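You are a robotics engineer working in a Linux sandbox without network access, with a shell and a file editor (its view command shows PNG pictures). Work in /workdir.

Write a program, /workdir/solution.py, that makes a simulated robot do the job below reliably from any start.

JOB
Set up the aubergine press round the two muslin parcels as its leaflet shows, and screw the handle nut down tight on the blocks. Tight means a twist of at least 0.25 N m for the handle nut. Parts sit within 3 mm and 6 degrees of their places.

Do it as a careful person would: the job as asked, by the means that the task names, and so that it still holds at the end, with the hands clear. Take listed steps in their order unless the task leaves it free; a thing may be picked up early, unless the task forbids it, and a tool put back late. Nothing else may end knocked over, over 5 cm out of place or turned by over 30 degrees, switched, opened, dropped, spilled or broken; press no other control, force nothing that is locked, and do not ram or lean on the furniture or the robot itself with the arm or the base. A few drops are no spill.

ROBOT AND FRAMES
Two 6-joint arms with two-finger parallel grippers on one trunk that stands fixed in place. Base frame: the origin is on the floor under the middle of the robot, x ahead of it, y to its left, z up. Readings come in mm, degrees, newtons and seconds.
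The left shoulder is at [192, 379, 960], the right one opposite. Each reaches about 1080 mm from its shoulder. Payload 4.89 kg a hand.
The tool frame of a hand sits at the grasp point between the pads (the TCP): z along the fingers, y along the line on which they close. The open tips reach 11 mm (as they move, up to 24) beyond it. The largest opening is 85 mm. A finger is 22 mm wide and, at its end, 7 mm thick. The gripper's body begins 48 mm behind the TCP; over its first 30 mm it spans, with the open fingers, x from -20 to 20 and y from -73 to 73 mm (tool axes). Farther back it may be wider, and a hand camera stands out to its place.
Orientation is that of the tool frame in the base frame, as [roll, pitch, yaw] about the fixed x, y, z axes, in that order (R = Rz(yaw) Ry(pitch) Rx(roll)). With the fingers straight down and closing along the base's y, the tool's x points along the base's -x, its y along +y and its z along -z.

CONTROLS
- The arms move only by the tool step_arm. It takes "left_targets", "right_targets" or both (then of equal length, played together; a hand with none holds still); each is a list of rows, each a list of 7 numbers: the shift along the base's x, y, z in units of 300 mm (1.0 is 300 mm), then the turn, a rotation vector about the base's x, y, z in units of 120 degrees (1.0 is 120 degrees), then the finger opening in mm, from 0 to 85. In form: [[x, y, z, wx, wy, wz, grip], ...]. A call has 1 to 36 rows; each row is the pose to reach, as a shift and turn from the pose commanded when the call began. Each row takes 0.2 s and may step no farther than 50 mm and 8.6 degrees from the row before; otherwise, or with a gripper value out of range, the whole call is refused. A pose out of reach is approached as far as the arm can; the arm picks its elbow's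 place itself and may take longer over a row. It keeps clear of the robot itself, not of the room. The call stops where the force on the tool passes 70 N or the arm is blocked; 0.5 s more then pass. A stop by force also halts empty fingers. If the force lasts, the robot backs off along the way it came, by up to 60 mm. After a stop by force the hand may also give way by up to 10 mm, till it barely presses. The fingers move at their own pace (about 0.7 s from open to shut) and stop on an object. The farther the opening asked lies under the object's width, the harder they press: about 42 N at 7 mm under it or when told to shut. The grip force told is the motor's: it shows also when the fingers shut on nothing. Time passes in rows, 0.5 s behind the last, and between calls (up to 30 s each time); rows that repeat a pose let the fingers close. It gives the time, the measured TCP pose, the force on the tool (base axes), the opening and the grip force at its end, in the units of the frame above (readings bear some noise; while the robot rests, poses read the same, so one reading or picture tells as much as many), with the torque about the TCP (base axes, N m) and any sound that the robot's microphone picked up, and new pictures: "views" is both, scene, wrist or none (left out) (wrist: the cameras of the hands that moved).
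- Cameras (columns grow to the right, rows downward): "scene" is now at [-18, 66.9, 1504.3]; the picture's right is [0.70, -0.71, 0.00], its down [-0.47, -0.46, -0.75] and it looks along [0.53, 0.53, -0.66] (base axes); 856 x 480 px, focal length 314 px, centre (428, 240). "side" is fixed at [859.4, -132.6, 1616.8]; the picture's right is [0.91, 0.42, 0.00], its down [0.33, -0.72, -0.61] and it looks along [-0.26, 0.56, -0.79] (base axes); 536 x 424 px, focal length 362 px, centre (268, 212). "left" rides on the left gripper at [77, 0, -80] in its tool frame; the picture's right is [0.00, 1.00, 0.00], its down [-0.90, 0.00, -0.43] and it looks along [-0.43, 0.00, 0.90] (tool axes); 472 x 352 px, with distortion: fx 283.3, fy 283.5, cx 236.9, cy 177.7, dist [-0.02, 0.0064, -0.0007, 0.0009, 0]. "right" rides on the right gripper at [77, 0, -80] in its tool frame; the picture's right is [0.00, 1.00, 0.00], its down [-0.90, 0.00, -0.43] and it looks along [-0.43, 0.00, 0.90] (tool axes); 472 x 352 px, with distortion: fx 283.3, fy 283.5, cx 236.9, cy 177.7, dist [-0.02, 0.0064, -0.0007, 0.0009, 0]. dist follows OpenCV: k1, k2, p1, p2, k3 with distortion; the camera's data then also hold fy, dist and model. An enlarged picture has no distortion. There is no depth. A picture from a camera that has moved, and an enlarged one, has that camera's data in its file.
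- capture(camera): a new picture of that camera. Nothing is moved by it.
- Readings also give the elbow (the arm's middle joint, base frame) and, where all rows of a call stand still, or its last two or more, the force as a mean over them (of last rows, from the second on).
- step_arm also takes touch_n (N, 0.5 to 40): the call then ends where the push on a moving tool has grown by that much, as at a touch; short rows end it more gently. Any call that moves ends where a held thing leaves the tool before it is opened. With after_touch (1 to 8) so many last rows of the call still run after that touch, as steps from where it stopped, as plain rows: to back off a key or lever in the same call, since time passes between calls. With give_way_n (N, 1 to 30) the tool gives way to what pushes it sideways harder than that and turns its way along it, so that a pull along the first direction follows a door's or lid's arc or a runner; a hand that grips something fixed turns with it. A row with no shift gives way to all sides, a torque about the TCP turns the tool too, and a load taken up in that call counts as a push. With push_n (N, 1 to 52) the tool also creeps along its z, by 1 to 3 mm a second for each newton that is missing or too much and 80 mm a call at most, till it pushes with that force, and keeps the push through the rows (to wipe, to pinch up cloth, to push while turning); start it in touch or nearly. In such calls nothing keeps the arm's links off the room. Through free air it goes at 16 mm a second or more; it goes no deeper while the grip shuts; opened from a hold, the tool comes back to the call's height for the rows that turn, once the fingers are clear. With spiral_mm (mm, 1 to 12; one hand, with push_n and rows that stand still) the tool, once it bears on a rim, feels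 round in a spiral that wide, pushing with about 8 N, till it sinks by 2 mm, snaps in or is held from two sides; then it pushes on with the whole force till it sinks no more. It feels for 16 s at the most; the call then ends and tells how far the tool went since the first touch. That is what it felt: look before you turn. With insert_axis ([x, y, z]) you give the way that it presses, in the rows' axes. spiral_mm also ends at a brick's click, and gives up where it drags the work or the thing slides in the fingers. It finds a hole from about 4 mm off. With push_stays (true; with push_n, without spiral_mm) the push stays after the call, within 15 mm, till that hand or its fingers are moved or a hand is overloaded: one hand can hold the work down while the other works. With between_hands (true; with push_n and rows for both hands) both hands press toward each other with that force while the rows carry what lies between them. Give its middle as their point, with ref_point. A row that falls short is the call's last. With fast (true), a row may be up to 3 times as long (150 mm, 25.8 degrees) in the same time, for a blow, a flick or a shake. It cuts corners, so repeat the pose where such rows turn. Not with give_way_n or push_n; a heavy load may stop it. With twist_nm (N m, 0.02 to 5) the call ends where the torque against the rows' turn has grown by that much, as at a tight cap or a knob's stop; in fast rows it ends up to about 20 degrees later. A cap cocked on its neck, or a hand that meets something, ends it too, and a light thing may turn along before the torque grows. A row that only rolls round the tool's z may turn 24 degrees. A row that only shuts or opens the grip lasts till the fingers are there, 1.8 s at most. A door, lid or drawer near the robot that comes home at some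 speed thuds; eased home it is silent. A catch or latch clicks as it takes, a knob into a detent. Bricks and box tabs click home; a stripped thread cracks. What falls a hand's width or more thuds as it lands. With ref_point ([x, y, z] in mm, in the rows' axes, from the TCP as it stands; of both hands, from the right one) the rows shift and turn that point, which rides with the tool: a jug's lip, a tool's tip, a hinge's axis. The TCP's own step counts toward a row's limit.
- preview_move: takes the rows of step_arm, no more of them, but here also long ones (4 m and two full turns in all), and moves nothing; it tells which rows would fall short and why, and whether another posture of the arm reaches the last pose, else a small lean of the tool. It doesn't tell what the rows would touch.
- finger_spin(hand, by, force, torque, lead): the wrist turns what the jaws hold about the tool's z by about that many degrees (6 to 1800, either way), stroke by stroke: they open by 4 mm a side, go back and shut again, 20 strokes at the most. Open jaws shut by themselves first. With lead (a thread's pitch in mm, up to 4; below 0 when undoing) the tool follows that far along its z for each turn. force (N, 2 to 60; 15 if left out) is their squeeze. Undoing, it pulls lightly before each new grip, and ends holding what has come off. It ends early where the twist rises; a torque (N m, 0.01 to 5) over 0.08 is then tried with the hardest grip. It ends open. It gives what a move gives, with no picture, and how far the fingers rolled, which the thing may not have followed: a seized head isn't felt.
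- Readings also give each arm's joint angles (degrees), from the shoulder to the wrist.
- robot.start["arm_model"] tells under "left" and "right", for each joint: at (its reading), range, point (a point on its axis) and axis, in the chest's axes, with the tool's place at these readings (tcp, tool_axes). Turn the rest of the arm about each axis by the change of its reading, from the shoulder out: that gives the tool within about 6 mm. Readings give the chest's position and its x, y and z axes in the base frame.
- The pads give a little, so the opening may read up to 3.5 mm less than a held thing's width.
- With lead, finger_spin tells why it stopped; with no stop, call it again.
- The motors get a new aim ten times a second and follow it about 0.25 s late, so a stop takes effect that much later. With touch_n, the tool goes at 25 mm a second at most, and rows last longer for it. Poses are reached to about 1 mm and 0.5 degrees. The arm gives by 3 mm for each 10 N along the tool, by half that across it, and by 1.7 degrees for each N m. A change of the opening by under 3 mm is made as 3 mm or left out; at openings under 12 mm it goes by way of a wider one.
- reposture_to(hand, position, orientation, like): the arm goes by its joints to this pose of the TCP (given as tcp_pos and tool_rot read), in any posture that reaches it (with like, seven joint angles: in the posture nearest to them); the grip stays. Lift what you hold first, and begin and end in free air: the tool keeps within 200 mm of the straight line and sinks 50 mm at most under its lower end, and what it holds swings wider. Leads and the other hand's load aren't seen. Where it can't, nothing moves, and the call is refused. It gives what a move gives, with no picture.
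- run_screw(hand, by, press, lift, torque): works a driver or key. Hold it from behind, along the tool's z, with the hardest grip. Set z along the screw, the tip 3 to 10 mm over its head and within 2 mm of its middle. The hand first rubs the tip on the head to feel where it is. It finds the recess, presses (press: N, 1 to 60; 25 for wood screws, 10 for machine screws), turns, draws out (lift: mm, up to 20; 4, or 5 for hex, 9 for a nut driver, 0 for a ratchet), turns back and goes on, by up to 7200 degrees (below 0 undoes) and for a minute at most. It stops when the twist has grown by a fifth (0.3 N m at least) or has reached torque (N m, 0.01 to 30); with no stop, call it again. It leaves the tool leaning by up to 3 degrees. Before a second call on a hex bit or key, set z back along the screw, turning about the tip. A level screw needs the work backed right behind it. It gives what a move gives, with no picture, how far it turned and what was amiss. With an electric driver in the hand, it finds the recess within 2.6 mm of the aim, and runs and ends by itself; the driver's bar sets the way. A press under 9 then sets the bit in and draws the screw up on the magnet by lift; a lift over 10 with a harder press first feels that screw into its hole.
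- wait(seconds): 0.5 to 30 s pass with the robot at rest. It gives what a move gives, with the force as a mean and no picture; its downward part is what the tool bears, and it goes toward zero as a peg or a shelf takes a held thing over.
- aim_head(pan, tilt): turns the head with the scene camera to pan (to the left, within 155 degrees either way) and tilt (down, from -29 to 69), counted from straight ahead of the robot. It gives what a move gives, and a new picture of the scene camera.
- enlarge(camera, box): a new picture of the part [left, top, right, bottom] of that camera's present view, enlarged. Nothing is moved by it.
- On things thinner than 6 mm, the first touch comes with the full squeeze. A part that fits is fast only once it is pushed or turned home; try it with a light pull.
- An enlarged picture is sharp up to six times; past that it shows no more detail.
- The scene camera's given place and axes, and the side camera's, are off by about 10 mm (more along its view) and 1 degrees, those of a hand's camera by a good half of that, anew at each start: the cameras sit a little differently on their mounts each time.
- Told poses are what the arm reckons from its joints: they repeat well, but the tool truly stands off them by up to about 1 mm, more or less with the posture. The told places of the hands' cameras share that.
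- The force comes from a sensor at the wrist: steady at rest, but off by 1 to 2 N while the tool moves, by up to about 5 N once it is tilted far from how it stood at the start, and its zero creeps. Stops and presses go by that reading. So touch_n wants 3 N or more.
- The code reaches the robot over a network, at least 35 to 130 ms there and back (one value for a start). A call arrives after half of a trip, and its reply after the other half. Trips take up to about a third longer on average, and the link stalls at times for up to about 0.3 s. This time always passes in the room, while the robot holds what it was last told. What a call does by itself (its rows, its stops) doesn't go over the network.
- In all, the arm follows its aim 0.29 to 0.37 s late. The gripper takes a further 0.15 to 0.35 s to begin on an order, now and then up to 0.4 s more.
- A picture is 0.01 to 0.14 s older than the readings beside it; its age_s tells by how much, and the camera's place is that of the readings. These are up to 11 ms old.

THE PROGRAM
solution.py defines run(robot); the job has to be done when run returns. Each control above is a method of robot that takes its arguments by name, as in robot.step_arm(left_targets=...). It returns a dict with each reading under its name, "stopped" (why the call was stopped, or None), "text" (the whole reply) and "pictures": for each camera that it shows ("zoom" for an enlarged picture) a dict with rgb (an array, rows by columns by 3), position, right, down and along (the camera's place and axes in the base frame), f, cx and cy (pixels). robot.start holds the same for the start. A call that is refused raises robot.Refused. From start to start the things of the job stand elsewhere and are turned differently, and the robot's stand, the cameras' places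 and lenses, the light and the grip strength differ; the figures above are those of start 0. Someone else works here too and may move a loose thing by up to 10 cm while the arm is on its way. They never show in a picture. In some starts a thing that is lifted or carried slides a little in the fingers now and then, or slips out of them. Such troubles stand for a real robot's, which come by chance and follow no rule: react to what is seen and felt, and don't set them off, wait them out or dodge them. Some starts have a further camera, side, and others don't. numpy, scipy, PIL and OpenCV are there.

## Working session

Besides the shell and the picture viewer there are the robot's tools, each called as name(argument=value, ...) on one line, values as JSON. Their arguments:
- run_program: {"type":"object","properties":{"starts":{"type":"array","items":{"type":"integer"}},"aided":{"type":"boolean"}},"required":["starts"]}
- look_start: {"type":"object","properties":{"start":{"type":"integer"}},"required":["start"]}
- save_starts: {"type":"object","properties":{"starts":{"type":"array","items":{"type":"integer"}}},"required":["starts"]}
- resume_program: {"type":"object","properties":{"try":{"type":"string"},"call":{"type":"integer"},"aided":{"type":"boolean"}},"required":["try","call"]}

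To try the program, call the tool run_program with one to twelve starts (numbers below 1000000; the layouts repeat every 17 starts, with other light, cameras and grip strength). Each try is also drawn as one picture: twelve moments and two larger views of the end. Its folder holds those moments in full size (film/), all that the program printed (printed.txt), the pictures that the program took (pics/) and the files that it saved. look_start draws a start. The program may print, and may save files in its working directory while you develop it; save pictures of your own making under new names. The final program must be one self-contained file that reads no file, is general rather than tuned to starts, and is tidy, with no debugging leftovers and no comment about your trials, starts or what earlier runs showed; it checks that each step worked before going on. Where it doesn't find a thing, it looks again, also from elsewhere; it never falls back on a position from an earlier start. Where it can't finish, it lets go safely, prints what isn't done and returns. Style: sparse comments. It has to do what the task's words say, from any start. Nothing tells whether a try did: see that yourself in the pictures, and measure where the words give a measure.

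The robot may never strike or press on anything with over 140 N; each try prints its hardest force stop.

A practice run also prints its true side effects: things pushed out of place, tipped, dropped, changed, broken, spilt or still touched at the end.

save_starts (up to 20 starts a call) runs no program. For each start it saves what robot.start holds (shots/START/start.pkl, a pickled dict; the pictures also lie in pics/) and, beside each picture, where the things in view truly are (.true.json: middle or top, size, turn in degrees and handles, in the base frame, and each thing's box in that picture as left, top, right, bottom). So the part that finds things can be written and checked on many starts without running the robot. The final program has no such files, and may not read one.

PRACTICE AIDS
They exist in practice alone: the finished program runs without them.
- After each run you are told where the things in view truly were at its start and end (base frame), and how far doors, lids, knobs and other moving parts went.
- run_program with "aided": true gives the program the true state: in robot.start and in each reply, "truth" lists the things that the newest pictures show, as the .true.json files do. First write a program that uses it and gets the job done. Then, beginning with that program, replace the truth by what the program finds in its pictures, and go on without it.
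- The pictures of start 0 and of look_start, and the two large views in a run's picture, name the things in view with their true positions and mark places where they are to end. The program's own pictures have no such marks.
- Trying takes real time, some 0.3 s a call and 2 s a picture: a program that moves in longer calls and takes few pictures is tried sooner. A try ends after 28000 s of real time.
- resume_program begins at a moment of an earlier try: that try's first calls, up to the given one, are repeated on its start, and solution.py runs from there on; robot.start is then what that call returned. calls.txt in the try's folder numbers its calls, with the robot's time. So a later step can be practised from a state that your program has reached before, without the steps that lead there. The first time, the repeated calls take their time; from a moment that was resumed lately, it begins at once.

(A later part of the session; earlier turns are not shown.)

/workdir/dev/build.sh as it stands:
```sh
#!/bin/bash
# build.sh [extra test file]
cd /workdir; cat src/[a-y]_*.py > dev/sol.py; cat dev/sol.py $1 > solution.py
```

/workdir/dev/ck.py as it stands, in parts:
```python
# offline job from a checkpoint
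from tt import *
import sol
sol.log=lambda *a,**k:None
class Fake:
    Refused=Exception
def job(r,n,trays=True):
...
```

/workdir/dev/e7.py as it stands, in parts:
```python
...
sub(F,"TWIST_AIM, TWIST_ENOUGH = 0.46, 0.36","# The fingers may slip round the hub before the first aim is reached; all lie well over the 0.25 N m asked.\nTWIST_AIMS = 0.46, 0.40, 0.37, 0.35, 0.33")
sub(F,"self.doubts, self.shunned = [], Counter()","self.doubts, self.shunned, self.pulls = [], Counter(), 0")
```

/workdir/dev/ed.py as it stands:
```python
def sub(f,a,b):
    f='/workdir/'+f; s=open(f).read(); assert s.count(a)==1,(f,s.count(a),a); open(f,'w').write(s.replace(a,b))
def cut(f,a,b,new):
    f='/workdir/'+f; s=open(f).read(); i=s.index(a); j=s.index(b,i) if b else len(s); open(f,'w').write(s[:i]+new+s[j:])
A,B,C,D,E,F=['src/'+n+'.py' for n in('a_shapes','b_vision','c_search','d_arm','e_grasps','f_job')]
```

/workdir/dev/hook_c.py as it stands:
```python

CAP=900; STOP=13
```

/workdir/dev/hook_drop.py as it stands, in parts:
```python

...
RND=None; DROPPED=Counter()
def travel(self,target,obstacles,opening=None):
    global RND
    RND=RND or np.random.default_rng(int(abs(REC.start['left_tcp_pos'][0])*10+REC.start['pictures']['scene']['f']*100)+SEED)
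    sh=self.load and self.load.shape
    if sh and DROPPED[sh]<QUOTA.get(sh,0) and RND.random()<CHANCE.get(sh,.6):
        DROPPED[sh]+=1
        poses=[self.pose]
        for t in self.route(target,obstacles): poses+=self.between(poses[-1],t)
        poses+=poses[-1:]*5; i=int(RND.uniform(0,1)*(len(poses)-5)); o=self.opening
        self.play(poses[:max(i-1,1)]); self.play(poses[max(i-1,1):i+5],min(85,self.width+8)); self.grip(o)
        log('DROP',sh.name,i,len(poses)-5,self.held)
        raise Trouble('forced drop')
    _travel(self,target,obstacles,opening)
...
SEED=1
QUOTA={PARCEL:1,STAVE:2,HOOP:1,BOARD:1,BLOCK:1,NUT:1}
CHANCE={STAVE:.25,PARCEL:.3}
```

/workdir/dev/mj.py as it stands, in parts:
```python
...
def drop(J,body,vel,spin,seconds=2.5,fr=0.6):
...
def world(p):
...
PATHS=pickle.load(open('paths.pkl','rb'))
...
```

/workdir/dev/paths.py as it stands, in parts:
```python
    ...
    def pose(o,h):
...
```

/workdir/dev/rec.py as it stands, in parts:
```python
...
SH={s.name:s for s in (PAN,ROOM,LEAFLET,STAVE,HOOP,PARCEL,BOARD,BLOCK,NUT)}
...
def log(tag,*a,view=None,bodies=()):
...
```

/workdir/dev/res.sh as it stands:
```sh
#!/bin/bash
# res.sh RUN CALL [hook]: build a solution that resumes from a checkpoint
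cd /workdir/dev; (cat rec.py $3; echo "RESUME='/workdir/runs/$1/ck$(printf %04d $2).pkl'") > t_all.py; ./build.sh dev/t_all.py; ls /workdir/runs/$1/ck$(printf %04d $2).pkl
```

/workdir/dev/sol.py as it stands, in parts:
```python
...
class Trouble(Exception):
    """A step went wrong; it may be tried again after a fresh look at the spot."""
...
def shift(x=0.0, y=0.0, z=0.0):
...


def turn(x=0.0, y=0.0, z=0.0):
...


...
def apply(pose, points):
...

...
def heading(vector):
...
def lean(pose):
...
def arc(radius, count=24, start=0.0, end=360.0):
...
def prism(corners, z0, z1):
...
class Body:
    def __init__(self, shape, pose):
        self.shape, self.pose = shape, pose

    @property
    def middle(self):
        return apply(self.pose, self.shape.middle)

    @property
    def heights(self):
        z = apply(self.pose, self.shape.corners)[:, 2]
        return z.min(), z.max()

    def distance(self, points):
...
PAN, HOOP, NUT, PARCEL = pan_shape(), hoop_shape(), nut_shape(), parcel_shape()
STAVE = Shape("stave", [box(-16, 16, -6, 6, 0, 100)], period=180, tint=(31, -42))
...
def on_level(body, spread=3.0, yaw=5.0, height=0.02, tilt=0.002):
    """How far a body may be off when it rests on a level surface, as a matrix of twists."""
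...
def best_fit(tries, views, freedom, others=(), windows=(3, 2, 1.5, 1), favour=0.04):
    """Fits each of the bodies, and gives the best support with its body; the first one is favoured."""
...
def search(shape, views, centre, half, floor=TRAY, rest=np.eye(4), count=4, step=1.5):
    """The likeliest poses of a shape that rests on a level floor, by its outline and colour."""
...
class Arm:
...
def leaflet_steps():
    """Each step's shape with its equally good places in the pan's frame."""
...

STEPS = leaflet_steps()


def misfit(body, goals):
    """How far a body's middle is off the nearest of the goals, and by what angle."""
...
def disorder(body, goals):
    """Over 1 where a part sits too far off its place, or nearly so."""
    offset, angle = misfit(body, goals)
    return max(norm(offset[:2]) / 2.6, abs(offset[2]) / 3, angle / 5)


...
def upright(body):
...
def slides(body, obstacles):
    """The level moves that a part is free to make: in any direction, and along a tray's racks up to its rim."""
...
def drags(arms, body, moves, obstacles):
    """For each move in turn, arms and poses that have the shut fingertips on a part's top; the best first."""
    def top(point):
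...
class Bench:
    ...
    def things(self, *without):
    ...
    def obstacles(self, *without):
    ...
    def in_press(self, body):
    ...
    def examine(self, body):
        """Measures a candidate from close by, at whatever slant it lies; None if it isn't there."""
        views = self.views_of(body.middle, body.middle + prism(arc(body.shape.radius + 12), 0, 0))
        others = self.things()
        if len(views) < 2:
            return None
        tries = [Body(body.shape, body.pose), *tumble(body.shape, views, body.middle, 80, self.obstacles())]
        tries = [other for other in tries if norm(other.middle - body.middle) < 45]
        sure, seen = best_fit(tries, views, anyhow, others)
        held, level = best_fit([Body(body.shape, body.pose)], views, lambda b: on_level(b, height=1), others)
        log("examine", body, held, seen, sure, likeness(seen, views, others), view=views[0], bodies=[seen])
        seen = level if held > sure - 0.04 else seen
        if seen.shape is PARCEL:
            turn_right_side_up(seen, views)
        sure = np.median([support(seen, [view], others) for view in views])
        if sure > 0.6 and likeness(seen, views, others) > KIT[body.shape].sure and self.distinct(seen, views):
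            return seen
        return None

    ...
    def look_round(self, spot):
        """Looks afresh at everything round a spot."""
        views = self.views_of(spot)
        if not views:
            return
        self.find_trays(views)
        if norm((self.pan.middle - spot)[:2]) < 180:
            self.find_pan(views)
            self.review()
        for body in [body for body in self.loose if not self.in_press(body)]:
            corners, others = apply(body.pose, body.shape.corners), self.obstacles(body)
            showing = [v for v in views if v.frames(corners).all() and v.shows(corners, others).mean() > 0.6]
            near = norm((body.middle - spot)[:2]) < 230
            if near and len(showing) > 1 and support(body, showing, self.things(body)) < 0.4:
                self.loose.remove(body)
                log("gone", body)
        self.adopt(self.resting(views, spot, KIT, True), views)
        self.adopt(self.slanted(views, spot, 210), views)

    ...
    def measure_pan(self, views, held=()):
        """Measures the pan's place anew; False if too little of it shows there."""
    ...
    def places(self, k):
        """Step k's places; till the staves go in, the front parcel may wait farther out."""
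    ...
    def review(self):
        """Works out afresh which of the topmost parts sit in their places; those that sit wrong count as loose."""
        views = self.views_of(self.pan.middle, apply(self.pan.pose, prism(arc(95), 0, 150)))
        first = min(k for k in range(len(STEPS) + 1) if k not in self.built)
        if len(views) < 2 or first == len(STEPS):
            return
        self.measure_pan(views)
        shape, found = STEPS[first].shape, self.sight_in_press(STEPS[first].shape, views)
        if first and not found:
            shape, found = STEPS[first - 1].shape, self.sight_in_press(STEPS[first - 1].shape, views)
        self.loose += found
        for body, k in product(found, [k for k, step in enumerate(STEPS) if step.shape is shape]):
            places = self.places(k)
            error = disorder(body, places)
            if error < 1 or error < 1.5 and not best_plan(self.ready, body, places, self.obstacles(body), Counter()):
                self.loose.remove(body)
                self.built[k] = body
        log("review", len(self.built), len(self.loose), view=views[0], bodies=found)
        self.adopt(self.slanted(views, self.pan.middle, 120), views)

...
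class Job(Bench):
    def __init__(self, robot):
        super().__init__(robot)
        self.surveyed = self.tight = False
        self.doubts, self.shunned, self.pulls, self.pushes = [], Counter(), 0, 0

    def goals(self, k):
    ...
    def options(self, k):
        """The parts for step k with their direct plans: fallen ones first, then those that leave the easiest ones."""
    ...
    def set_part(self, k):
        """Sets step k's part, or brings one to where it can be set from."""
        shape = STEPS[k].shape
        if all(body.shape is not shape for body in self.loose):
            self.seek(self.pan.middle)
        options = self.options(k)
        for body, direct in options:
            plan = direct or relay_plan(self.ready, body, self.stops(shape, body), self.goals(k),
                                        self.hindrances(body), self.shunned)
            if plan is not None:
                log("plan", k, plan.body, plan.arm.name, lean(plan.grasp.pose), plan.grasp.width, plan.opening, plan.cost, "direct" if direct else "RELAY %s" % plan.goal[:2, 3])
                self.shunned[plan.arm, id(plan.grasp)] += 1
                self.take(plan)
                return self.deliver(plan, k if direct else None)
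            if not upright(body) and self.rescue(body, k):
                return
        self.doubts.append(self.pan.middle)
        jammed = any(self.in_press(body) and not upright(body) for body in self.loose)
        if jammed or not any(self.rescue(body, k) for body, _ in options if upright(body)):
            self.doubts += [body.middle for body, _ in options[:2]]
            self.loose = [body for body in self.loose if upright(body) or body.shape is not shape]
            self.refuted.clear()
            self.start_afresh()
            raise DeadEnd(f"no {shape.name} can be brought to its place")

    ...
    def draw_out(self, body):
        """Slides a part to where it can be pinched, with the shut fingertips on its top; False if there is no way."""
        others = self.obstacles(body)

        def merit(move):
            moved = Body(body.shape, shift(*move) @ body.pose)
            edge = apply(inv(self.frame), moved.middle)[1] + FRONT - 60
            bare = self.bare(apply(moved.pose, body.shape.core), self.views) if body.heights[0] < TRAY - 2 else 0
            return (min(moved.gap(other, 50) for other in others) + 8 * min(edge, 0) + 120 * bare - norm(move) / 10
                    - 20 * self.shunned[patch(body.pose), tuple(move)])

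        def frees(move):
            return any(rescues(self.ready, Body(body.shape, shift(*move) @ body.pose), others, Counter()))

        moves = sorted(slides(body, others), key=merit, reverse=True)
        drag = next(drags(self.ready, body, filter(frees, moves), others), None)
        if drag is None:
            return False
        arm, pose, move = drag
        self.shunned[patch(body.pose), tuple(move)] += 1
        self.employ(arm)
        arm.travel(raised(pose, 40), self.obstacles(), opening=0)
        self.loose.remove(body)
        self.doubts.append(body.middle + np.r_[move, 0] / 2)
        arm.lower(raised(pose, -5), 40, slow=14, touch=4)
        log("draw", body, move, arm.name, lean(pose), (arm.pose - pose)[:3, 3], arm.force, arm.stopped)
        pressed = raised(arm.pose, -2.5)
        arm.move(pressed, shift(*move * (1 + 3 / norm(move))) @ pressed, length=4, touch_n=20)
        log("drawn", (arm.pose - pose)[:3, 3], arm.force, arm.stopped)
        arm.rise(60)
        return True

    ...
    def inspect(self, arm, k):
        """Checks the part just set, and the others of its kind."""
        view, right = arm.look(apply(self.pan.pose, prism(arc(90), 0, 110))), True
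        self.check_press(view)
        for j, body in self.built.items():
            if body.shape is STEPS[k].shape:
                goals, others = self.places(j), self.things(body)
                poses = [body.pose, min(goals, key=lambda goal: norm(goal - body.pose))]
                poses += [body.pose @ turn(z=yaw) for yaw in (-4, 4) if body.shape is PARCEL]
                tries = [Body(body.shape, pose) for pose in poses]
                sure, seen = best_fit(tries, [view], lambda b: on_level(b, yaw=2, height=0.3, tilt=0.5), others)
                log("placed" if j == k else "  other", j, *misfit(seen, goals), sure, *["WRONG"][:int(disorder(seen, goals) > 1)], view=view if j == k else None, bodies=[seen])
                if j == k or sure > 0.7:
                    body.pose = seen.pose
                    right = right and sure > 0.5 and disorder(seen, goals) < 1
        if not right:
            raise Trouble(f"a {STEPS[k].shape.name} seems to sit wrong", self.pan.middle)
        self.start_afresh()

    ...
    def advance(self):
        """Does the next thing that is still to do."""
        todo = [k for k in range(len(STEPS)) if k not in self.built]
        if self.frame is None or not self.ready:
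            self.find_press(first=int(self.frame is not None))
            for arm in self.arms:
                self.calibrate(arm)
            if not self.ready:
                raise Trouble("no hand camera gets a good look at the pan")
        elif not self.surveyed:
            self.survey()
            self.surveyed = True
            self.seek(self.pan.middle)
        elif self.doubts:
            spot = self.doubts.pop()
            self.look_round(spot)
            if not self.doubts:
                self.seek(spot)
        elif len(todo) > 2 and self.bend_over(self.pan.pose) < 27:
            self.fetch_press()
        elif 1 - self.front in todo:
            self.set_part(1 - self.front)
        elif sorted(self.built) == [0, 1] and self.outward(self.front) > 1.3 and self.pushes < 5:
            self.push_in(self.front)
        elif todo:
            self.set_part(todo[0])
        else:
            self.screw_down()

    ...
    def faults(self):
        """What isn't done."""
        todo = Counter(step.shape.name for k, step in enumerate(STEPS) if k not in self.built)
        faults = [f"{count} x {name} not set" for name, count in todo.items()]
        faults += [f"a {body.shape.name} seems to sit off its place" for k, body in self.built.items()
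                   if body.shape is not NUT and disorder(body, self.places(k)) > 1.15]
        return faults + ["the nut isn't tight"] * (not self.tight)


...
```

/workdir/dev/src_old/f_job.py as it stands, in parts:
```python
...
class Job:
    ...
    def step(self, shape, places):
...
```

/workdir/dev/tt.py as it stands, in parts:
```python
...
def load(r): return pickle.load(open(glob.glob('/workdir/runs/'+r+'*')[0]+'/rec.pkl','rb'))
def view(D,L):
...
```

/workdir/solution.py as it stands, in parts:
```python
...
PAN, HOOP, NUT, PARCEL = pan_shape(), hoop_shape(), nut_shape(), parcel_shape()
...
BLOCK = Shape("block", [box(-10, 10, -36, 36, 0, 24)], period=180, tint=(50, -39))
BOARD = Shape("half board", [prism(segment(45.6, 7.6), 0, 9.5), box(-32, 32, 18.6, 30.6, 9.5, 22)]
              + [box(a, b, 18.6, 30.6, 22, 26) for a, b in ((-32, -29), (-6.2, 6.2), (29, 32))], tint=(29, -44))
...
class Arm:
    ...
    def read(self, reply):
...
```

```bash
cd /workdir/dev; cat > rt4.py <<'E'
from mj import *
from collections import defaultdict
N={**pickle.load(open('rt0.pkl','rb')),**pickle.load(open('rt1.pkl','rb'))}; new=int(sys.argv[1]); rnd=np.random.default_rng(5); S=defaultdict(Counter); t=time.time()
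while time.time()-t<500:
  for i in N:
    if time.time()-t>540: break
    p=PATHS[i]; W=N[i][0] if new else p['way']; J=world(p); ks=[k for k in range(1,len(W)) if norm(W[k]-W[k-1])>1]
    for _ in range(3):
        k=rnd.choice(ks); a,b=W[k-1],W[k]; P=b.copy(); P[:3,3]=a[:3,3]+rnd.random()*(b-a)[:3,3]; body=Body(SH[p['shape']],P@p['load'])
        if min(map(body.gap,J.obstacles()))<0: continue
        free,out=drop(J,body,(b-a)[:3,3]*5,rnd.normal(size=3)*1.2,fr=rnd.uniform(.5,1)); e=Body(body.shape,out[0])
        s=S[p['shape']]; s['n']+=1; s['floor' if e.middle[2]<700 else 'press' if J.in_press(e) else 'upright' if upright(e) else 'fallen']+=1
        s['knock']+=any(o[2,2]<.9<f.pose[2,2] for f,o in zip(free[1:],out[1:]))
for k in sorted(S): print('new' if new else 'old',k,S[k]['n'],{a:round(100*b/S[k]['n'],1) for a,b in sorted(S[k].items()) if a!='n'})
E
export OMP_NUM_THREADS=1 OPENBLAS_NUM_THREADS=1; (python3 rt4.py 0 > m1.txt 2>&1 & python3 rt4.py 1 > m2.txt 2>&1; wait); cat m1.txt m2.txt | cut -c1-170
```

```text
old block 666 {'fallen': 31.7, 'knock': 0.0, 'press': 28.1, 'upright': 40.2}
old half board 747 {'fallen': 31.5, 'floor': 0.3, 'knock': 0.0, 'press': 23.8, 'upright': 44.4}
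old handle nut 360 {'fallen': 38.9, 'knock': 0.0, 'press': 13.9, 'upright': 47.2}
old hoop 363 {'fallen': 21.2, 'knock': 0.0, 'press': 21.8, 'upright': 57.0}
old parcel 834 {'fallen': 74.2, 'floor': 1.1, 'knock': 1.0, 'press': 16.4, 'upright': 8.3}
old stave 2826 {'fallen': 83.9, 'floor': 2.1, 'knock': 4.7, 'press': 10.2, 'upright': 3.8}
new block 666 {'fallen': 36.8, 'knock': 0.0, 'press': 23.4, 'upright': 39.8}
new half board 747 {'fallen': 41.4, 'floor': 0.1, 'knock': 0.0, 'press': 17.7, 'upright': 40.8}
new handle nut 360 {'fallen': 36.4, 'knock': 0.0, 'press': 15.0, 'upright': 48.6}
new hoop 363 {'fallen': 19.8, 'knock': 0.0, 'press': 22.6, 'upright': 57.6}
new parcel 834 {'fallen': 73.7, 'floor': 0.5, 'knock': 1.4, 'press': 15.6, 'upright': 10.2}
new stave 2835 {'fallen': 84.6, 'floor': 0.3, 'knock': 4.3, 'press': 10.8, 'upright': 4.4}
```

```bash
cd /workdir/dev; cat > p25.py <<'E'
from ed import *
sub(F,'''        """Slides a part to where it can be pinched, with the shut fingertips on its top; False if there is no way."""
''','''        """Slides a part to where it can be pinched; False if there is no way."""
''')
sub(F,'''        moves = sorted(slides(body, others), key=merit, reverse=True)
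        drag = next(drags(self.ready, body, filter(frees, moves), others), None)
        if drag is None:
''','''        return self.drag(body, filter(frees, sorted(slides(body, others), key=merit, reverse=True)))

    def stir(self, body):
        """Nudges a part that no hand can take: toward the spindle at first, then another way each time."""
        bearing = heading(self.pan.middle - body.middle) + 135 * self.nudges
        self.nudges += 1
        self.drag(body, apply(turn(z=bearing), prism(arc(14, 8), 0, 0))[::2, :2])

    def drag(self, body, moves):
        """Makes the first of the moves that a hand can, with its shut fingertips on the part's top."""
        drag = next(drags(self.ready, body, moves, self.obstacles(body)), None)
        if drag is None:
''')
sub(F,'apply(turn(z=bearing), prism(arc(14, 8), 0, 0))[::2, :2]','arc(14, 8, bearing, bearing + 315)')
sub(F,'''            self.doubts += [body.middle for body, _ in options[:2]]
''','''            self.doubts += [body.middle for body, _ in options[:2]]
            if options and not upright(options[0][0]):
                self.stir(options[0][0])
''')
sub(F,'''        self.doubts, self.shunned, self.pulls, self.pushes = [], Counter(), 0, 0
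''','''        self.doubts, self.shunned = [], Counter()
        self.pulls = self.pushes = self.nudges = 0
''')
E
python3 p25.py; printf '\nCAP=1200; STOP=12\nKIT[BOARD]=KIT[BOARD]._replace(spare_clamps=[])\n' > hook_c.py; ./res.sh 047_start78 290 hook_c.py
```

```text
/workdir/runs/047_start78/ck0290.pkl
```

resume_program(try="047_start78", call=290, aided=true)

```text
start 78: the program ran to its end; ended at 1001 s after 124 calls; force stops 0; side effects: none; picture: runs/049_start78/film.png
truly, at the start (base frame, mm): red press pan middle [832.0, -106.0, 813.0], turned 88.0 degrees; basket stave middle [734.0, 49.0, 795.0], turned 156.0 degrees; basket stave middle [813.0, 250.0, 795.0], turned -21.0 degrees; basket stave middle [789.0, 49.0, 795.0], turned 106.0 degrees; basket stave middle [841.0, 56.0, 795.0], turned -92.0 degrees; basket stave middle [918.0, 234.0, 795.0], turned -92.0 degrees; basket stave middle [766.0, 257.0, 795.0], turned 14.0 degrees; basket stave middle [866.0, 106.0, 795.0], turned 74.0 degrees; basket stave middle [911.0, 54.0, 795.0], turned -92.0 degrees; steel hoop middle [732.0, 151.0, 754.0], turned -92.0 degrees; muslin parcel middle [919.0, -305.0, 771.0], turned -111.0 degrees; half board middle [839.0, -320.0, 758.0], turned -94.0 degrees; pressing block middle [748.0, -298.0, 757.0], turned -35.0 degrees; muslin parcel middle [901.0, -440.0, 771.0], turned -94.0 degrees; half board middle [832.0, -436.0, 758.0], turned -94.0 degrees; pressing block middle [725.0, -364.0, 757.0], turned 85.0 degrees
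truly, at the end (base frame, mm): red press pan middle [832.0, -106.0, 813.0], turned 88.0 degrees; basket stave middle [857.0, -144.0, 802.0], turned -137.0 degrees; basket stave middle [825.0, -53.0, 802.0], turned -2.0 degrees; basket stave middle [874.0, -108.0, 802.0], turned 88.0 degrees; basket stave middle [786.0, -67.0, 802.0], turned 42.0 degrees; basket stave middle [860.0, -71.0, 802.0], turned -47.0 degrees; basket stave middle [766.0, -103.0, 802.0], turned -92.0 degrees; basket stave middle [783.0, -142.0, 802.0], turned 133.0 degrees; basket stave middle [820.0, -159.0, 802.0], turned -2.0 degrees; steel hoop middle [816.0, -106.0, 846.0], turned -34.0 degrees; muslin parcel middle [797.0, -105.0, 792.0], turned 89.0 degrees; half board middle [795.0, -105.0, 831.0], turned 88.0 degrees; pressing block middle [748.0, -298.0, 757.0], turned -35.0 degrees; muslin parcel middle [848.0, -107.0, 792.0], turned -92.0 degrees; half board middle [832.0, -436.0, 758.0], turned -94.0 degrees; pressing block middle [725.0, -364.0, 757.0], turned 85.0 degrees
reached 12 ['no half board can be brought to its place', 'no half board can be brought to its place']
```

```bash
cd /workdir/dev; cut -c1-170 ../runs/049_start78/log.txt | grep -v "other\| pan \|tray" | head -50
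```

```text
 291  674s === ck 11
 293  711s draw half board(799.1,-110.8,857.3|104.7 lean 49.3) [13.92  1.54] right 5.00 [-0.28 -0.29  1.85] [ 0.8 -0.4 -0.3] stopped in row 16 (right
 294  713s drawn [17.02  1.21 -0.65] [-0.3  0.2 -0.7] None
 295  714s TROUBLE no half board can be brought to its place
 300  722s === ck 11
 306  731s find_pan pan(831.1,-106.9,812.5|87.5 lean 0.0) 0.79
 312  744s review 11 4
 318  767s examine half board(797.6,-111.5,856.9|104.1 lean 43.0) 0.88 half board(797.7,-111.4,856.7|104.6 lean 44.6) 0.87 0.39
 318  767s found half board(797.8,-111.4,856.7|103.9 lean 43.0) 1.07
 318  767s === ck 11
 324  784s === ck 11
 330  797s find_pan pan(831.2,-107.1,812.5|87.6 lean 0.0) 0.81
 336  809s   in press half board(797.6,-111.5,856.6|104.5 lean 43.4) 0.42 [ 1.35 -6.31 26.08] 44.30
 336  809s review 11 5
 336  809s === ck 11
 342  822s find_pan pan(831.0,-107.1,812.5|88.0 lean 0.0) 0.77
 348  835s   in press half board(797.5,-111.6,856.8|104.5 lean 43.6) 0.39 [ 1.15 -5.62 26.31] 44.36
 348  835s review 11 5
 348  835s === ck 11
 351  877s draw half board(797.5,-111.6,856.8|104.5 lean 43.6) [-11.11   8.52] right 5.00 [ 0.74 -0.18 -5.39] [ 0.9 -0.3 -0.3] None
 352  880s drawn [-13.06  10.32  -6.59] [ 1.5 -1.6  1.3] None
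 353  881s TROUBLE no half board can be brought to its place
 358  888s === ck 11
 364  900s find_pan pan(831.0,-106.9,812.5|87.3 lean 0.0) 0.82
 370  913s   in press half board(798.4,-115.1,830.9|110.3 lean 0.5) 0.75 [ 2.38 -9.39  0.41] 23.13
 370  913s review 11 5
 370  913s === ck 11
 376  925s === ck 11
 382  937s find_pan pan(831.2,-107.1,812.5|87.3 lean 0.0) 0.79
 388  948s   in press half board(798.5,-115.0,830.8|110.4 lean 0.6) 0.71 [ 1.98 -9.75  0.33] 22.82
 388  948s review 11 5
 388  948s === ck 11
 394  962s find_pan pan(830.9,-107.0,812.5|87.9 lean 0.0) 0.77
 400  975s   in press half board(798.2,-115.2,830.8|110.4 lean 0.7) 0.76 [ 2.34 -9.23  0.28] 22.78
 400  975s review 11 5
 400  975s === ck 11
 400  975s plan 11 half board(798.2,-115.2,830.8|110.4 lean 0.7) right 0.00 12.40 28.40 0.38 direct
 402  982s look half board(799.0,-114.9,830.8|110.3 lean 0.7) [0.87 0.28 0.  ] 0.93
 403  986s down [ 0.9  -0.33  0.52 -0.22 -0.43  0.23] [ 0.2 -0.6 -0.1] None
 404  986s look half board(799.8,-114.5,830.8|109.9 lean 0.7) [0.78 0.39 0.  ] 0.79
 405  988s grip 12.80 29.90 [ 0.1 -0.8 -0.3]
 407  989s hold [-0.19  0.1  -0.02  0.07  0.    0.05] 0.76 12.80 [-0.   1.5] 0.77 0.75
 409  992s hold [ 0.1   0.03  0.04  0.03 -0.    0.1 ] 0.75 12.80 [1.3 0. ] 0.76 0.76
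 410  998s set [-0.32 -0.29 -0.29  0.02 -0.27 -0.28] [ 0.7 -0.5  0.8] [ 0.06  0.05 -0.01] stopped in row 18 (right
 411  998s seat [ 0.57 -0.21  0.  ] 0.31 height 0.29 0.89
 414 1001s placed 11 [-0.15 -0.16 -0.06] 0.42 0.89
 414 1001s === ck 12
```

```bash
cd /workdir/runs; grep -H JUDGE 03[4-9]*/log.txt 04*/log.txt | sed -E 's/\/log.txt: *[0-9]+ +[0-9]+s JUDGE//' | python3 -c "
import sys,re
H=[]
for l in sys.stdin:
    h=re.search(r'hoop x1 ([\d.]+)/(\d+)',l); s=re.search(r'stave x\d+ ([\d.]+)/(\d+)',l)
    if h: H.append((float(h.group(1)),l.split()[0],s and s.group(1)))
print(len(H)); print(sorted(H)[::-1][:14]); print(sorted(h[0] for h in H)[len(H)//2])
"; grep -n "def judge" -A6 ../dev/rec.py | head -8; grep -h "placed 10" 04[04]*/log.txt | awk '{$1="";$2="";print}' | head -24
```

```text
0
[]
68:def judge(T):
69-    p=[t for t in T if 'pan' in t['name']]
70-    if not p: return 'no pan'
71-    P=at(*p[0]['centre'][:2],TABLE,p[0]['yaw'])@shift(0,8.5,0); o={}
72-    S=[t['centre'][:2] for t in T if 'stave' in t['name'] and norm(t['centre'][:2]-P[:2,3])<58]
73-    if len(S)==8: P[:2,3]=np.mean(S,0)
74-    N={'muslin parcel':(PARCEL,(0,25.7,26)),'basket stave':(STAVE,(0,0,50)),'steel hoop':(HOOP,(0,0,8.7)),'half board':(BOARD,(0,26.6,13)),'pressing block':(BLOCK,(0,0,12)),'handle nut':(NUT,(0,0,18.25))}
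  placed 10 [-1.2 -0.47 -0.36] 0.18 0.97
  placed 10 [ 0.79 -0.72 0.13] 0.03 0.94
  placed 10 [-0.7 1.08 -0.09] 0.23 0.96
  placed 10 [-0.29 0.58 -0.29] 0.07 0.95
  placed 10 [-0.35 0.46 0.07] 0.36 0.94
  placed 10 [ 0.46 -0.24 -0.37] 0.11 0.94
  placed 10 [ 0.61 -1.71 -0.52] 0.09 0.95
  placed 10 [-1.44 -0.56 0.65] 0.48 0.96
  placed 10 [-0.58 0.12 0.38] 0.28 0.92
  placed 10 [ 0.03 -0.12 -0.54] 0.11 0.94
  placed 10 [-0.37 0.64 0.21] 0.18 0.91
  placed 10 [-0.02 -0.03 0.17] 0.17 0.91
  placed 10 [-0.68 0.23 -0.26] 0.19 0.90
  placed 10 [-1.04 -0.53 -0.13] 0.14 0.94
  placed 10 [-0.28 0.08 -0.52] 0.06 0.93
  placed 10 [-0.51 1.05 0.23] 0.44 0.95
  placed 10 [-0.19 0.73 0.28] 0.27 0.93
  placed 10 [-0.26 -0.33 -0.43] 0.14 0.95
  placed 10 [ 0.01 -0.1 -0.68] 0.33 0.93
  placed 10 [0.16 0.31 0.1 ] 0.31 0.92
  placed 10 [-0.59 0.59 0.28] 0.48 0.94
  placed 10 [ 0.9 -0.02 0.62] 0.57 0.99
  placed 10 [0.01 0.34 0.15] 0.24 0.92Traceback (most recent call last):
  File "<string>", line 7, in <module>
    print(len(H)); print(sorted(H)[::-1][:14]); print(sorted(h[0] for h in H)[len(H)//2])
                                                      ~~~~~~~~~~~~~~~~~~~~~~~^^^^^^^^^^^
IndexError: list index out of range
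```

View /workdir/runs/049_start78/v0414_placed.jpg

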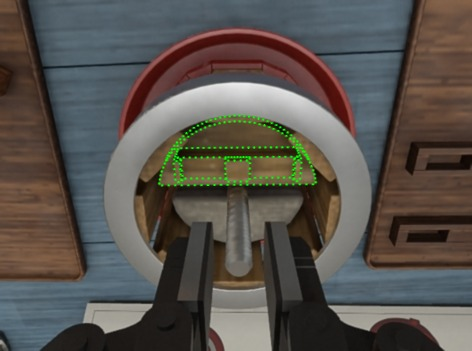

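```bash
cd /workdir/dev; ./build.sh dev/rec.py; cat > hp.py <<'E'
from ck import *
import os
for r in sorted(os.listdir('/workdir/runs')):
    if r[:3]<'034' or not os.path.exists(f'/workdir/runs/{r}/rec.pkl'): continue
    D=pickle.load(open(f'/workdir/runs/{r}/rec.pkl','rb')); o=[]; last=None
    Ls=[L for L in D['logs'] if L['tag']=='pan' and any(b[0]=='hoop' for b in L['bodies'][1:]) and sum(b[0]=='stave' for b in L['bodies'])==8]
    for L in Ls[3::3]+Ls[-1:]:
        v=view(D,L); B=[Body(SH[n],P) for n,P in L['bodies']]; pan=B[0]; h=[b for b in B if b.shape is HOOP][0]; oth=[b for b in B if b is not h and b.shape is not STAVE]
        G=pan.pose@shift(z=96.5)
        s,seen=best_fit([Body(HOOP,shift(*d)@G) for d in [(0,0),*arc(4,6)]],[v],lambda b:on_level(b,yaw=1,height=.3,tilt=.5),oth)
        o.append('%.1f'%norm((seen.pose-G)[:2,3])+('?' if s<.7 else ''))
    if o: print(r,' '.join(o[:22]))
E
python3 hp.py
```

```text
034_start34 0.8 1.2 0.6 1.3 1.3 0.5 0.4 0.3 0.4 0.3 0.5
034_start36 1.1 1.4 1.7 0.8 0.7 0.6 0.7 0.6 0.6 0.5
034_start37 0.7 0.0 0.5 0.5 0.7 0.8 0.7 0.8 0.8 0.8 0.8
034_start38 1.0 0.8 0.2 1.0 1.5 0.9 1.5 1.5 1.5 1.5 1.5
034_start40 0.8 0.0 0.7 0.8 1.1 1.1 1.1 1.1 1.1 1.1 1.1
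034_start41 0.4 0.4 0.7 0.4 0.8 0.2 1.1 1.1 1.1 1.2 1.2
034_start42 0.6 1.0 0.5 0.6 0.4 1.0 0.6 1.1 0.9 0.7 0.6 0.4 0.6 0.6
034_start43 1.0 0.5 0.4 0.4 0.4 0.8 0.9 0.9 0.9 0.9 0.6
034_start44 0.9 1.1 0.9 0.8 0.9 1.4 1.5 1.4 1.5 1.5
034_start45 0.7 0.7 0.7 0.1 0.2 0.4 0.3 0.4 0.4 0.4 0.4
040_start46 1.6 0.7 1.5 1.5 1.4 1.5 1.3 1.2 1.2 1.2 1.2
040_start47 1.1 1.3 1.4 0.7 0.7 1.6 1.6 1.6 1.6 1.2 1.2
040_start48 1.1 0.7 0.8 0.8 1.2 1.2 0.6 0.5 0.5 0.5 0.5
040_start49 1.2 0.4 0.6 0.7 1.4 0.6 0.3 0.4 0.3 0.9 1.0 1.0
040_start50 1.2 0.9 0.7 1.1 0.6 0.6 0.5 0.6 0.5 0.8 0.8
040_start51 0.6 0.6 0.6 0.5 0.5 1.4 1.3 1.3 1.2 1.2 1.2
040_start52 1.3 1.7 0.9 0.7 2.1 2.1 2.1 2.1 2.1 2.1 2.1
040_start54 1.7 1.0 1.1 1.2 1.5 1.9 1.9 1.9 1.9 1.9 1.8 1.8
040_start55 0.6 0.3 0.6 0.1 0.2 0.4 0.4 0.5 0.5 0.6 0.6
040_start56 0.1 0.4 0.2 0.1 0.2 0.5 0.7 0.7 0.6 0.8 0.8
040_start57 1.0 0.8 1.0 1.1 1.3 0.9 0.6 0.3 0.4 0.3
044_start58 0.1 0.2 0.1 0.5 1.0 0.9 0.9 0.9 1.0 0.9
044_start59 0.6 0.9 1.2 1.3 1.4 0.8 0.9 0.9 0.9 0.7 0.7
044_start60 0.7 1.1 0.5 1.4 1.1 1.4 1.2 1.3 1.2 1.2 1.2
044_start61 0.1 0.2 0.7 0.8 0.7 0.8 0.8 0.7 0.7 0.8
044_start62 1.0 1.0 1.0 0.8 0.6 0.7 0.5 0.5 0.7 0.7 0.7
044_start63 0.6 0.7 0.5 0.5 0.2 0.3 0.3 0.3 0.2 0.6 0.5
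044_start64 0.7 0.5 1.0 0.7 0.8 0.9 1.0 1.0 1.0 1.0 1.0
044_start65 0.4 0.5 0.6 0.5 0.9 0.9 0.9 1.1 1.1 1.0 1.0 1.0
044_start66 0.8 0.2 0.5 0.6 0.3 0.2 0.4 0.6 0.6 0.4 0.4
044_start67 0.7 0.8 1.3 1.0 0.4 0.3 0.3 0.4 0.3 0.4 0.4
044_start68 0.2 0.9 1.0 0.9 1.0 0.7 0.6 0.7 0.6 0.6 0.6
044_start69 0.6 0.8 0.5 0.2 0.5 0.3 0.5 0.5 0.5 0.4 0.4
047_start78 0.0
048_start78 0.5 0.4 0.4
049_start78 6.6 6.4 6.5
```

```bash
cd /workdir/dev; grep -n "def on_level" -A12 ../src/b_vision.py; grep -n "def best_fit" -A12 ../src/b_vision.py; cat > p26.py <<'E'
from ed import *
sub(E,'''STEPS = leaflet_steps()
''','''STEPS = leaflet_steps()
HOOP_STEP = [step.shape for step in STEPS].index(HOOP)
''')
sub(E,'''    """Over 1 where a part sits too far off its place, or nearly so."""
    offset, angle = misfit(body, goals)
    return max(norm(offset[:2]) / 2.6, abs''','''    """Over 1 where a part sits too far off its place, or nearly so; the hoop can still be slid to the middle."""
    offset, angle = misfit(body, goals)
    return max(norm(offset[:2]) / (9 if body.shape is HOOP else 2.6), abs''')
sub(F,'''    @property
    def front(self):''','''    def measure_hoop(self, views):
        if HOOP_STEP in self.built:
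            hoop, place = self.built[HOOP_STEP], self.places(HOOP_STEP)[0]
            tries = [Body(HOOP, shift(*offset) @ place) for offset in [(0, 0), *arc(4, 6)]]
            others = [body for body in self.things(hoop) if body.shape is not STAVE]
            sure, seen = best_fit(tries, views, lambda body: on_level(body, yaw=1, height=0.3, tilt=0.5), others)
            hoop.pose = seen.pose if sure > 0.65 else hoop.pose
            log("skew", self.skew, sure)

    @property
    def skew(self):
        """How far the hoop is off the pan's middle, as it is when the staves lean."""
        return (self.built.get(HOOP_STEP, self.pan).pose - self.pan.pose)[:2, 3]

    @property
    def front(self):''')
sub(F,'''        if len(views) < 2 or first == len(STEPS):
            return
        self.measure_pan(views)
''','''        if len(views) < 2:
            return
        self.measure_pan(views)
        self.measure_hoop(views)
        if first == len(STEPS):
            return
''')
sub(F,'''        if not right:
            raise Trouble(f"a {STEPS[k]''','''        self.measure_hoop([view])
        if not right:
            raise Trouble(f"a {STEPS[k]''')
sub(F,'''    def drag(self, body, moves):''','''    def drag(self, body, moves, slack=3.0):''')
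sub(F,'''        self.loose.remove(body)
        self.doubts.append(body.middle + np.r_[move, 0] / 2)''','''        self.loose = [other for other in self.loose if other is not body]
        self.doubts.append(body.middle + np.r_[move, 0] / 2)''')
sub(F,'(1 + 3 / norm(move))','(1 + slack / norm(move))')
sub(F,'''        elif todo:
            self.set_part(todo[0])''','''        elif norm(self.skew) > 2.4 and self.pushes < 10 and not any(map(self.in_press, self.loose)):
            self.pushes += 1
            self.drag(self.built[HOOP_STEP], [-self.skew], 0.5)
        elif todo:
            self.set_part(todo[0])''')
sub(F,'''        return faults + ["the nut isn't tight"] * (not self.tight)''','''        faults += ["the basket leans"] * bool(self.built and norm(self.skew) > 3)
        return faults + ["the nut isn't tight"] * (not self.tight)''')
E
python3 p26.py; cat > hook_c.py <<'E'

CAP=1500
_restore=restore
def restore(robot,path):
    J=_restore(robot,path); J.doubts=[J.pan.middle]; return J
E
./res.sh 049_start78 414 hook_c.py
```

```text
123:def on_level(body, spread=3.0, yaw=5.0, height=0.02, tilt=0.002):
124-    """How far a body may be off when it rests on a level surface, as a matrix of twists."""
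125-    return np.kron(np.eye(2), body.pose[:3, :3].T) @ np.diag([spread, spread, height, tilt, tilt, yaw])
126-
127-
128-def anyhow(body, spread=3.0, angle=5.0):
129-    """How far a body may be off when it lies at any slant, as a matrix of twists about its middle."""
130-    freedom = np.diag([spread] * 3 + [angle] * 3)
131-    freedom[:3, 3:] = np.radians(angle) * np.cross(body.shape.middle, np.eye(3)).T
132-    return freedom
133-
134-
135-def in_fingers(body, tool, slide=3.0, swing=3.0):
177:def best_fit(tries, views, freedom, others=(), windows=(3, 2, 1.5, 1), favour=0.04):
178-    """Fits each of the bodies, and gives the best support with its body; the first one is favoured."""
179-    for body in tries:
180-        fit(body, views, freedom(body), others, windows)
181-    merits = [support(body, views, others) for body in tries]
182-    best = np.argmax([merits[0] + favour, *merits[1:]])
183-    return merits[best], tries[best]
184-
185-
186-def slipped(body, tool, view, slides, others=()):
187-    """The pose of a held body that has plainly slid down or swung between the pads, or None."""
188-    pads, closing = shift(*apply(tool, (0, 0, 15))), tool[:3, 1]
189-
/workdir/runs/049_start78/ck0414.pkl
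```

resume_program(try="049_start78", call=414, aided=true)

```text
start 78: the program ran to its end; ended at 1475 s after 230 calls; force stops 0; side effects: none; picture: runs/050_start78/film.png
truly, at the start (base frame, mm): red press pan middle [832.0, -106.0, 813.0], turned 88.0 degrees; basket stave middle [734.0, 49.0, 795.0], turned 156.0 degrees; basket stave middle [813.0, 250.0, 795.0], turned -21.0 degrees; basket stave middle [789.0, 49.0, 795.0], turned 106.0 degrees; basket stave middle [841.0, 56.0, 795.0], turned -92.0 degrees; basket stave middle [918.0, 234.0, 795.0], turned -92.0 degrees; basket stave middle [766.0, 257.0, 795.0], turned 14.0 degrees; basket stave middle [866.0, 106.0, 795.0], turned 74.0 degrees; basket stave middle [911.0, 54.0, 795.0], turned -92.0 degrees; steel hoop middle [732.0, 151.0, 754.0], turned -92.0 degrees; muslin parcel middle [919.0, -305.0, 771.0], turned -111.0 degrees; half board middle [839.0, -320.0, 758.0], turned -94.0 degrees; pressing block middle [748.0, -298.0, 757.0], turned -35.0 degrees; muslin parcel middle [901.0, -440.0, 771.0], turned -94.0 degrees; half board middle [832.0, -436.0, 758.0], turned -94.0 degrees; pressing block middle [725.0, -364.0, 757.0], turned 85.0 degrees
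truly, at the end (base frame, mm): red press pan middle [832.0, -106.0, 813.0], turned 87.0 degrees; basket stave middle [859.0, -145.0, 802.0], turned -138.0 degrees; basket stave middle [826.0, -52.0, 802.0], turned -3.0 degrees; basket stave middle [877.0, -109.0, 802.0], turned 88.0 degrees; basket stave middle [786.0, -66.0, 802.0], turned 42.0 degrees; basket stave middle [862.0, -69.0, 802.0], turned -48.0 degrees; basket stave middle [769.0, -103.0, 802.0], turned -93.0 degrees; basket stave middle [783.0, -142.0, 802.0], turned 133.0 degrees; basket stave middle [820.0, -160.0, 802.0], turned -2.0 degrees; steel hoop middle [822.0, -107.0, 845.0], turned -35.0 degrees; muslin parcel middle [797.0, -105.0, 792.0], turned 89.0 degrees; half board middle [796.0, -105.0, 831.0], turned 88.0 degrees; pressing block middle [825.0, -89.0, 852.0], turned -93.0 degrees; muslin parcel middle [848.0, -107.0, 792.0], turned -92.0 degrees; half board middle [849.0, -107.0, 831.0], turned -93.0 degrees; pressing block middle [823.0, -124.0, 852.0], turned -93.0 degrees
stave x8 1.3/1; hoop x1 1.5/0; parcel x2 0.8/2; half b x2 0.8/1; block x2 1.6/0
tight [] 16 t=1474 ["the right arm didn't arrive (stopped in row "]
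```

```bash
cd /workdir/dev; cut -c1-170 ../runs/050_start78/log.txt | grep -E "skew|draw|TROUBLE|ck|placed|JUDGE|tight" | head -50
```

```text
 415 1002s === ck 12
 427 1024s skew [-6.45  0.38] 0.97
 427 1024s === ck 12
 430 1046s draw hoop(816.1,-106.7,845.7|87.5 lean 0.3) [ 6.45 -0.38] right 5.00 [-0.16  0.35 -0.31] [ 0.8 -0.3  0.7] stopped in row 18 (right
 431 1047s drawn [ 6.84  0.15 -0.61] [-1.  -0.2  3.1] None
 432 1049s === ck 12
 444 1072s skew [-1.38 -0.55] 0.97
 444 1072s === ck 12
 452 1089s TROUBLE the right arm didn't arrive (stopped in row 5 (right hand): the held thing left the tool; the commanded pose is now the measured one)
 456 1094s === ck 12
 468 1115s skew [-1.11 -1.6 ] 0.95
 474 1143s === ck 12
 488 1175s placed 12 [ 0.04 -0.11  0.23] 0.57 0.90
 488 1175s skew [-1.08 -1.07] 1.00
 488 1175s === ck 13
 488 1175s plan 13 block(724.2,-364.0,757.0|85.3 lean 0.0) right 10.00 72 85 2.23 direct
 490 1182s look block(725.3,-364.5,757.0|84.9 lean 0.0) [ 1.16 -0.5  -0.  ] 0.97
 492 1185s look block(725.3,-364.0,757.0|85.2 lean 0.0) [-0.06  0.53 -0.  ] 1.00
 507 1210s placed 13 [ 0.63 -0.64  0.02] 0.25 0.95
 507 1210s skew [-1.04 -1.28] 0.98
 507 1210s === ck 14
 507 1210s plan 14 block(747.9,-297.9,757.0|145.0 lean 0.0) right 10.00 72 85 2.25 direct
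 509 1215s look block(748.6,-298.4,757.0|144.7 lean 0.0) [ 0.73 -0.43 -0.  ] 0.96
 511 1218s look block(748.9,-298.4,757.0|144.6 lean 0.0) [ 0.28 -0.05 -0.  ] 0.97
 521 1237s placed 14 [0.17 0.66 0.  ] 0.21 0.94
 521 1237s skew [-1.47 -0.5 ] 0.93
 521 1237s === ck 15
 535 1262s placed 15 [-0.46  0.89  0.05] 0.30 0.79
 535 1262s skew [-1.65 -0.47] 0.95
 535 1262s === ck 16
 635 1460s tight [0.21 0.23 0.19 0.11 0.08 0.04 0.23 0.35 0.39 0.41 0.39 0.31 0.25 0.26 0.22 0.43 0.51] 0.46 29.90 None
 639 1465s JUDGE stave x8 1.3/1; hoop x1 1.5/0; parcel x2 0.8/2; half b x2 0.8/1; block x2 1.6/0
```

```bash
cd /workdir/dev; python3 - <<'E'
from ed import *
sub(F,'''        """Makes the first of the moves that a hand can, with its shut fingertips on the part's top."""''','''        """Makes the first of the moves that a hand can, with its shut fingertips on the part's top; False if none."""''')
sub('dev/hook_drop.py','i=int(RND.uniform(0,1)*(len(poses)-5))','i=int(RND.uniform(0,1)**(.25 if sh in(BOARD,BLOCK,NUT,HOOP) else .7)*(len(poses)-5))')
sub('dev/hook_drop.py','SEED=1','SEED=7')
sub('dev/hook_drop.py','QUOTA={PARCEL:1,STAVE:2,HOOP:1,BOARD:1,BLOCK:1,NUT:1}','QUOTA={PARCEL:1,STAVE:1,HOOP:1,BOARD:1,BLOCK:1,NUT:1}; CAP=4200')
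E
cp -r ../src src_051; cat rec.py hook_drop.py > t_all.py; ./build.sh dev/t_all.py; python3 -c "import ast;ast.parse(open('/workdir/solution.py').read())"
```

```text
(no output)
```

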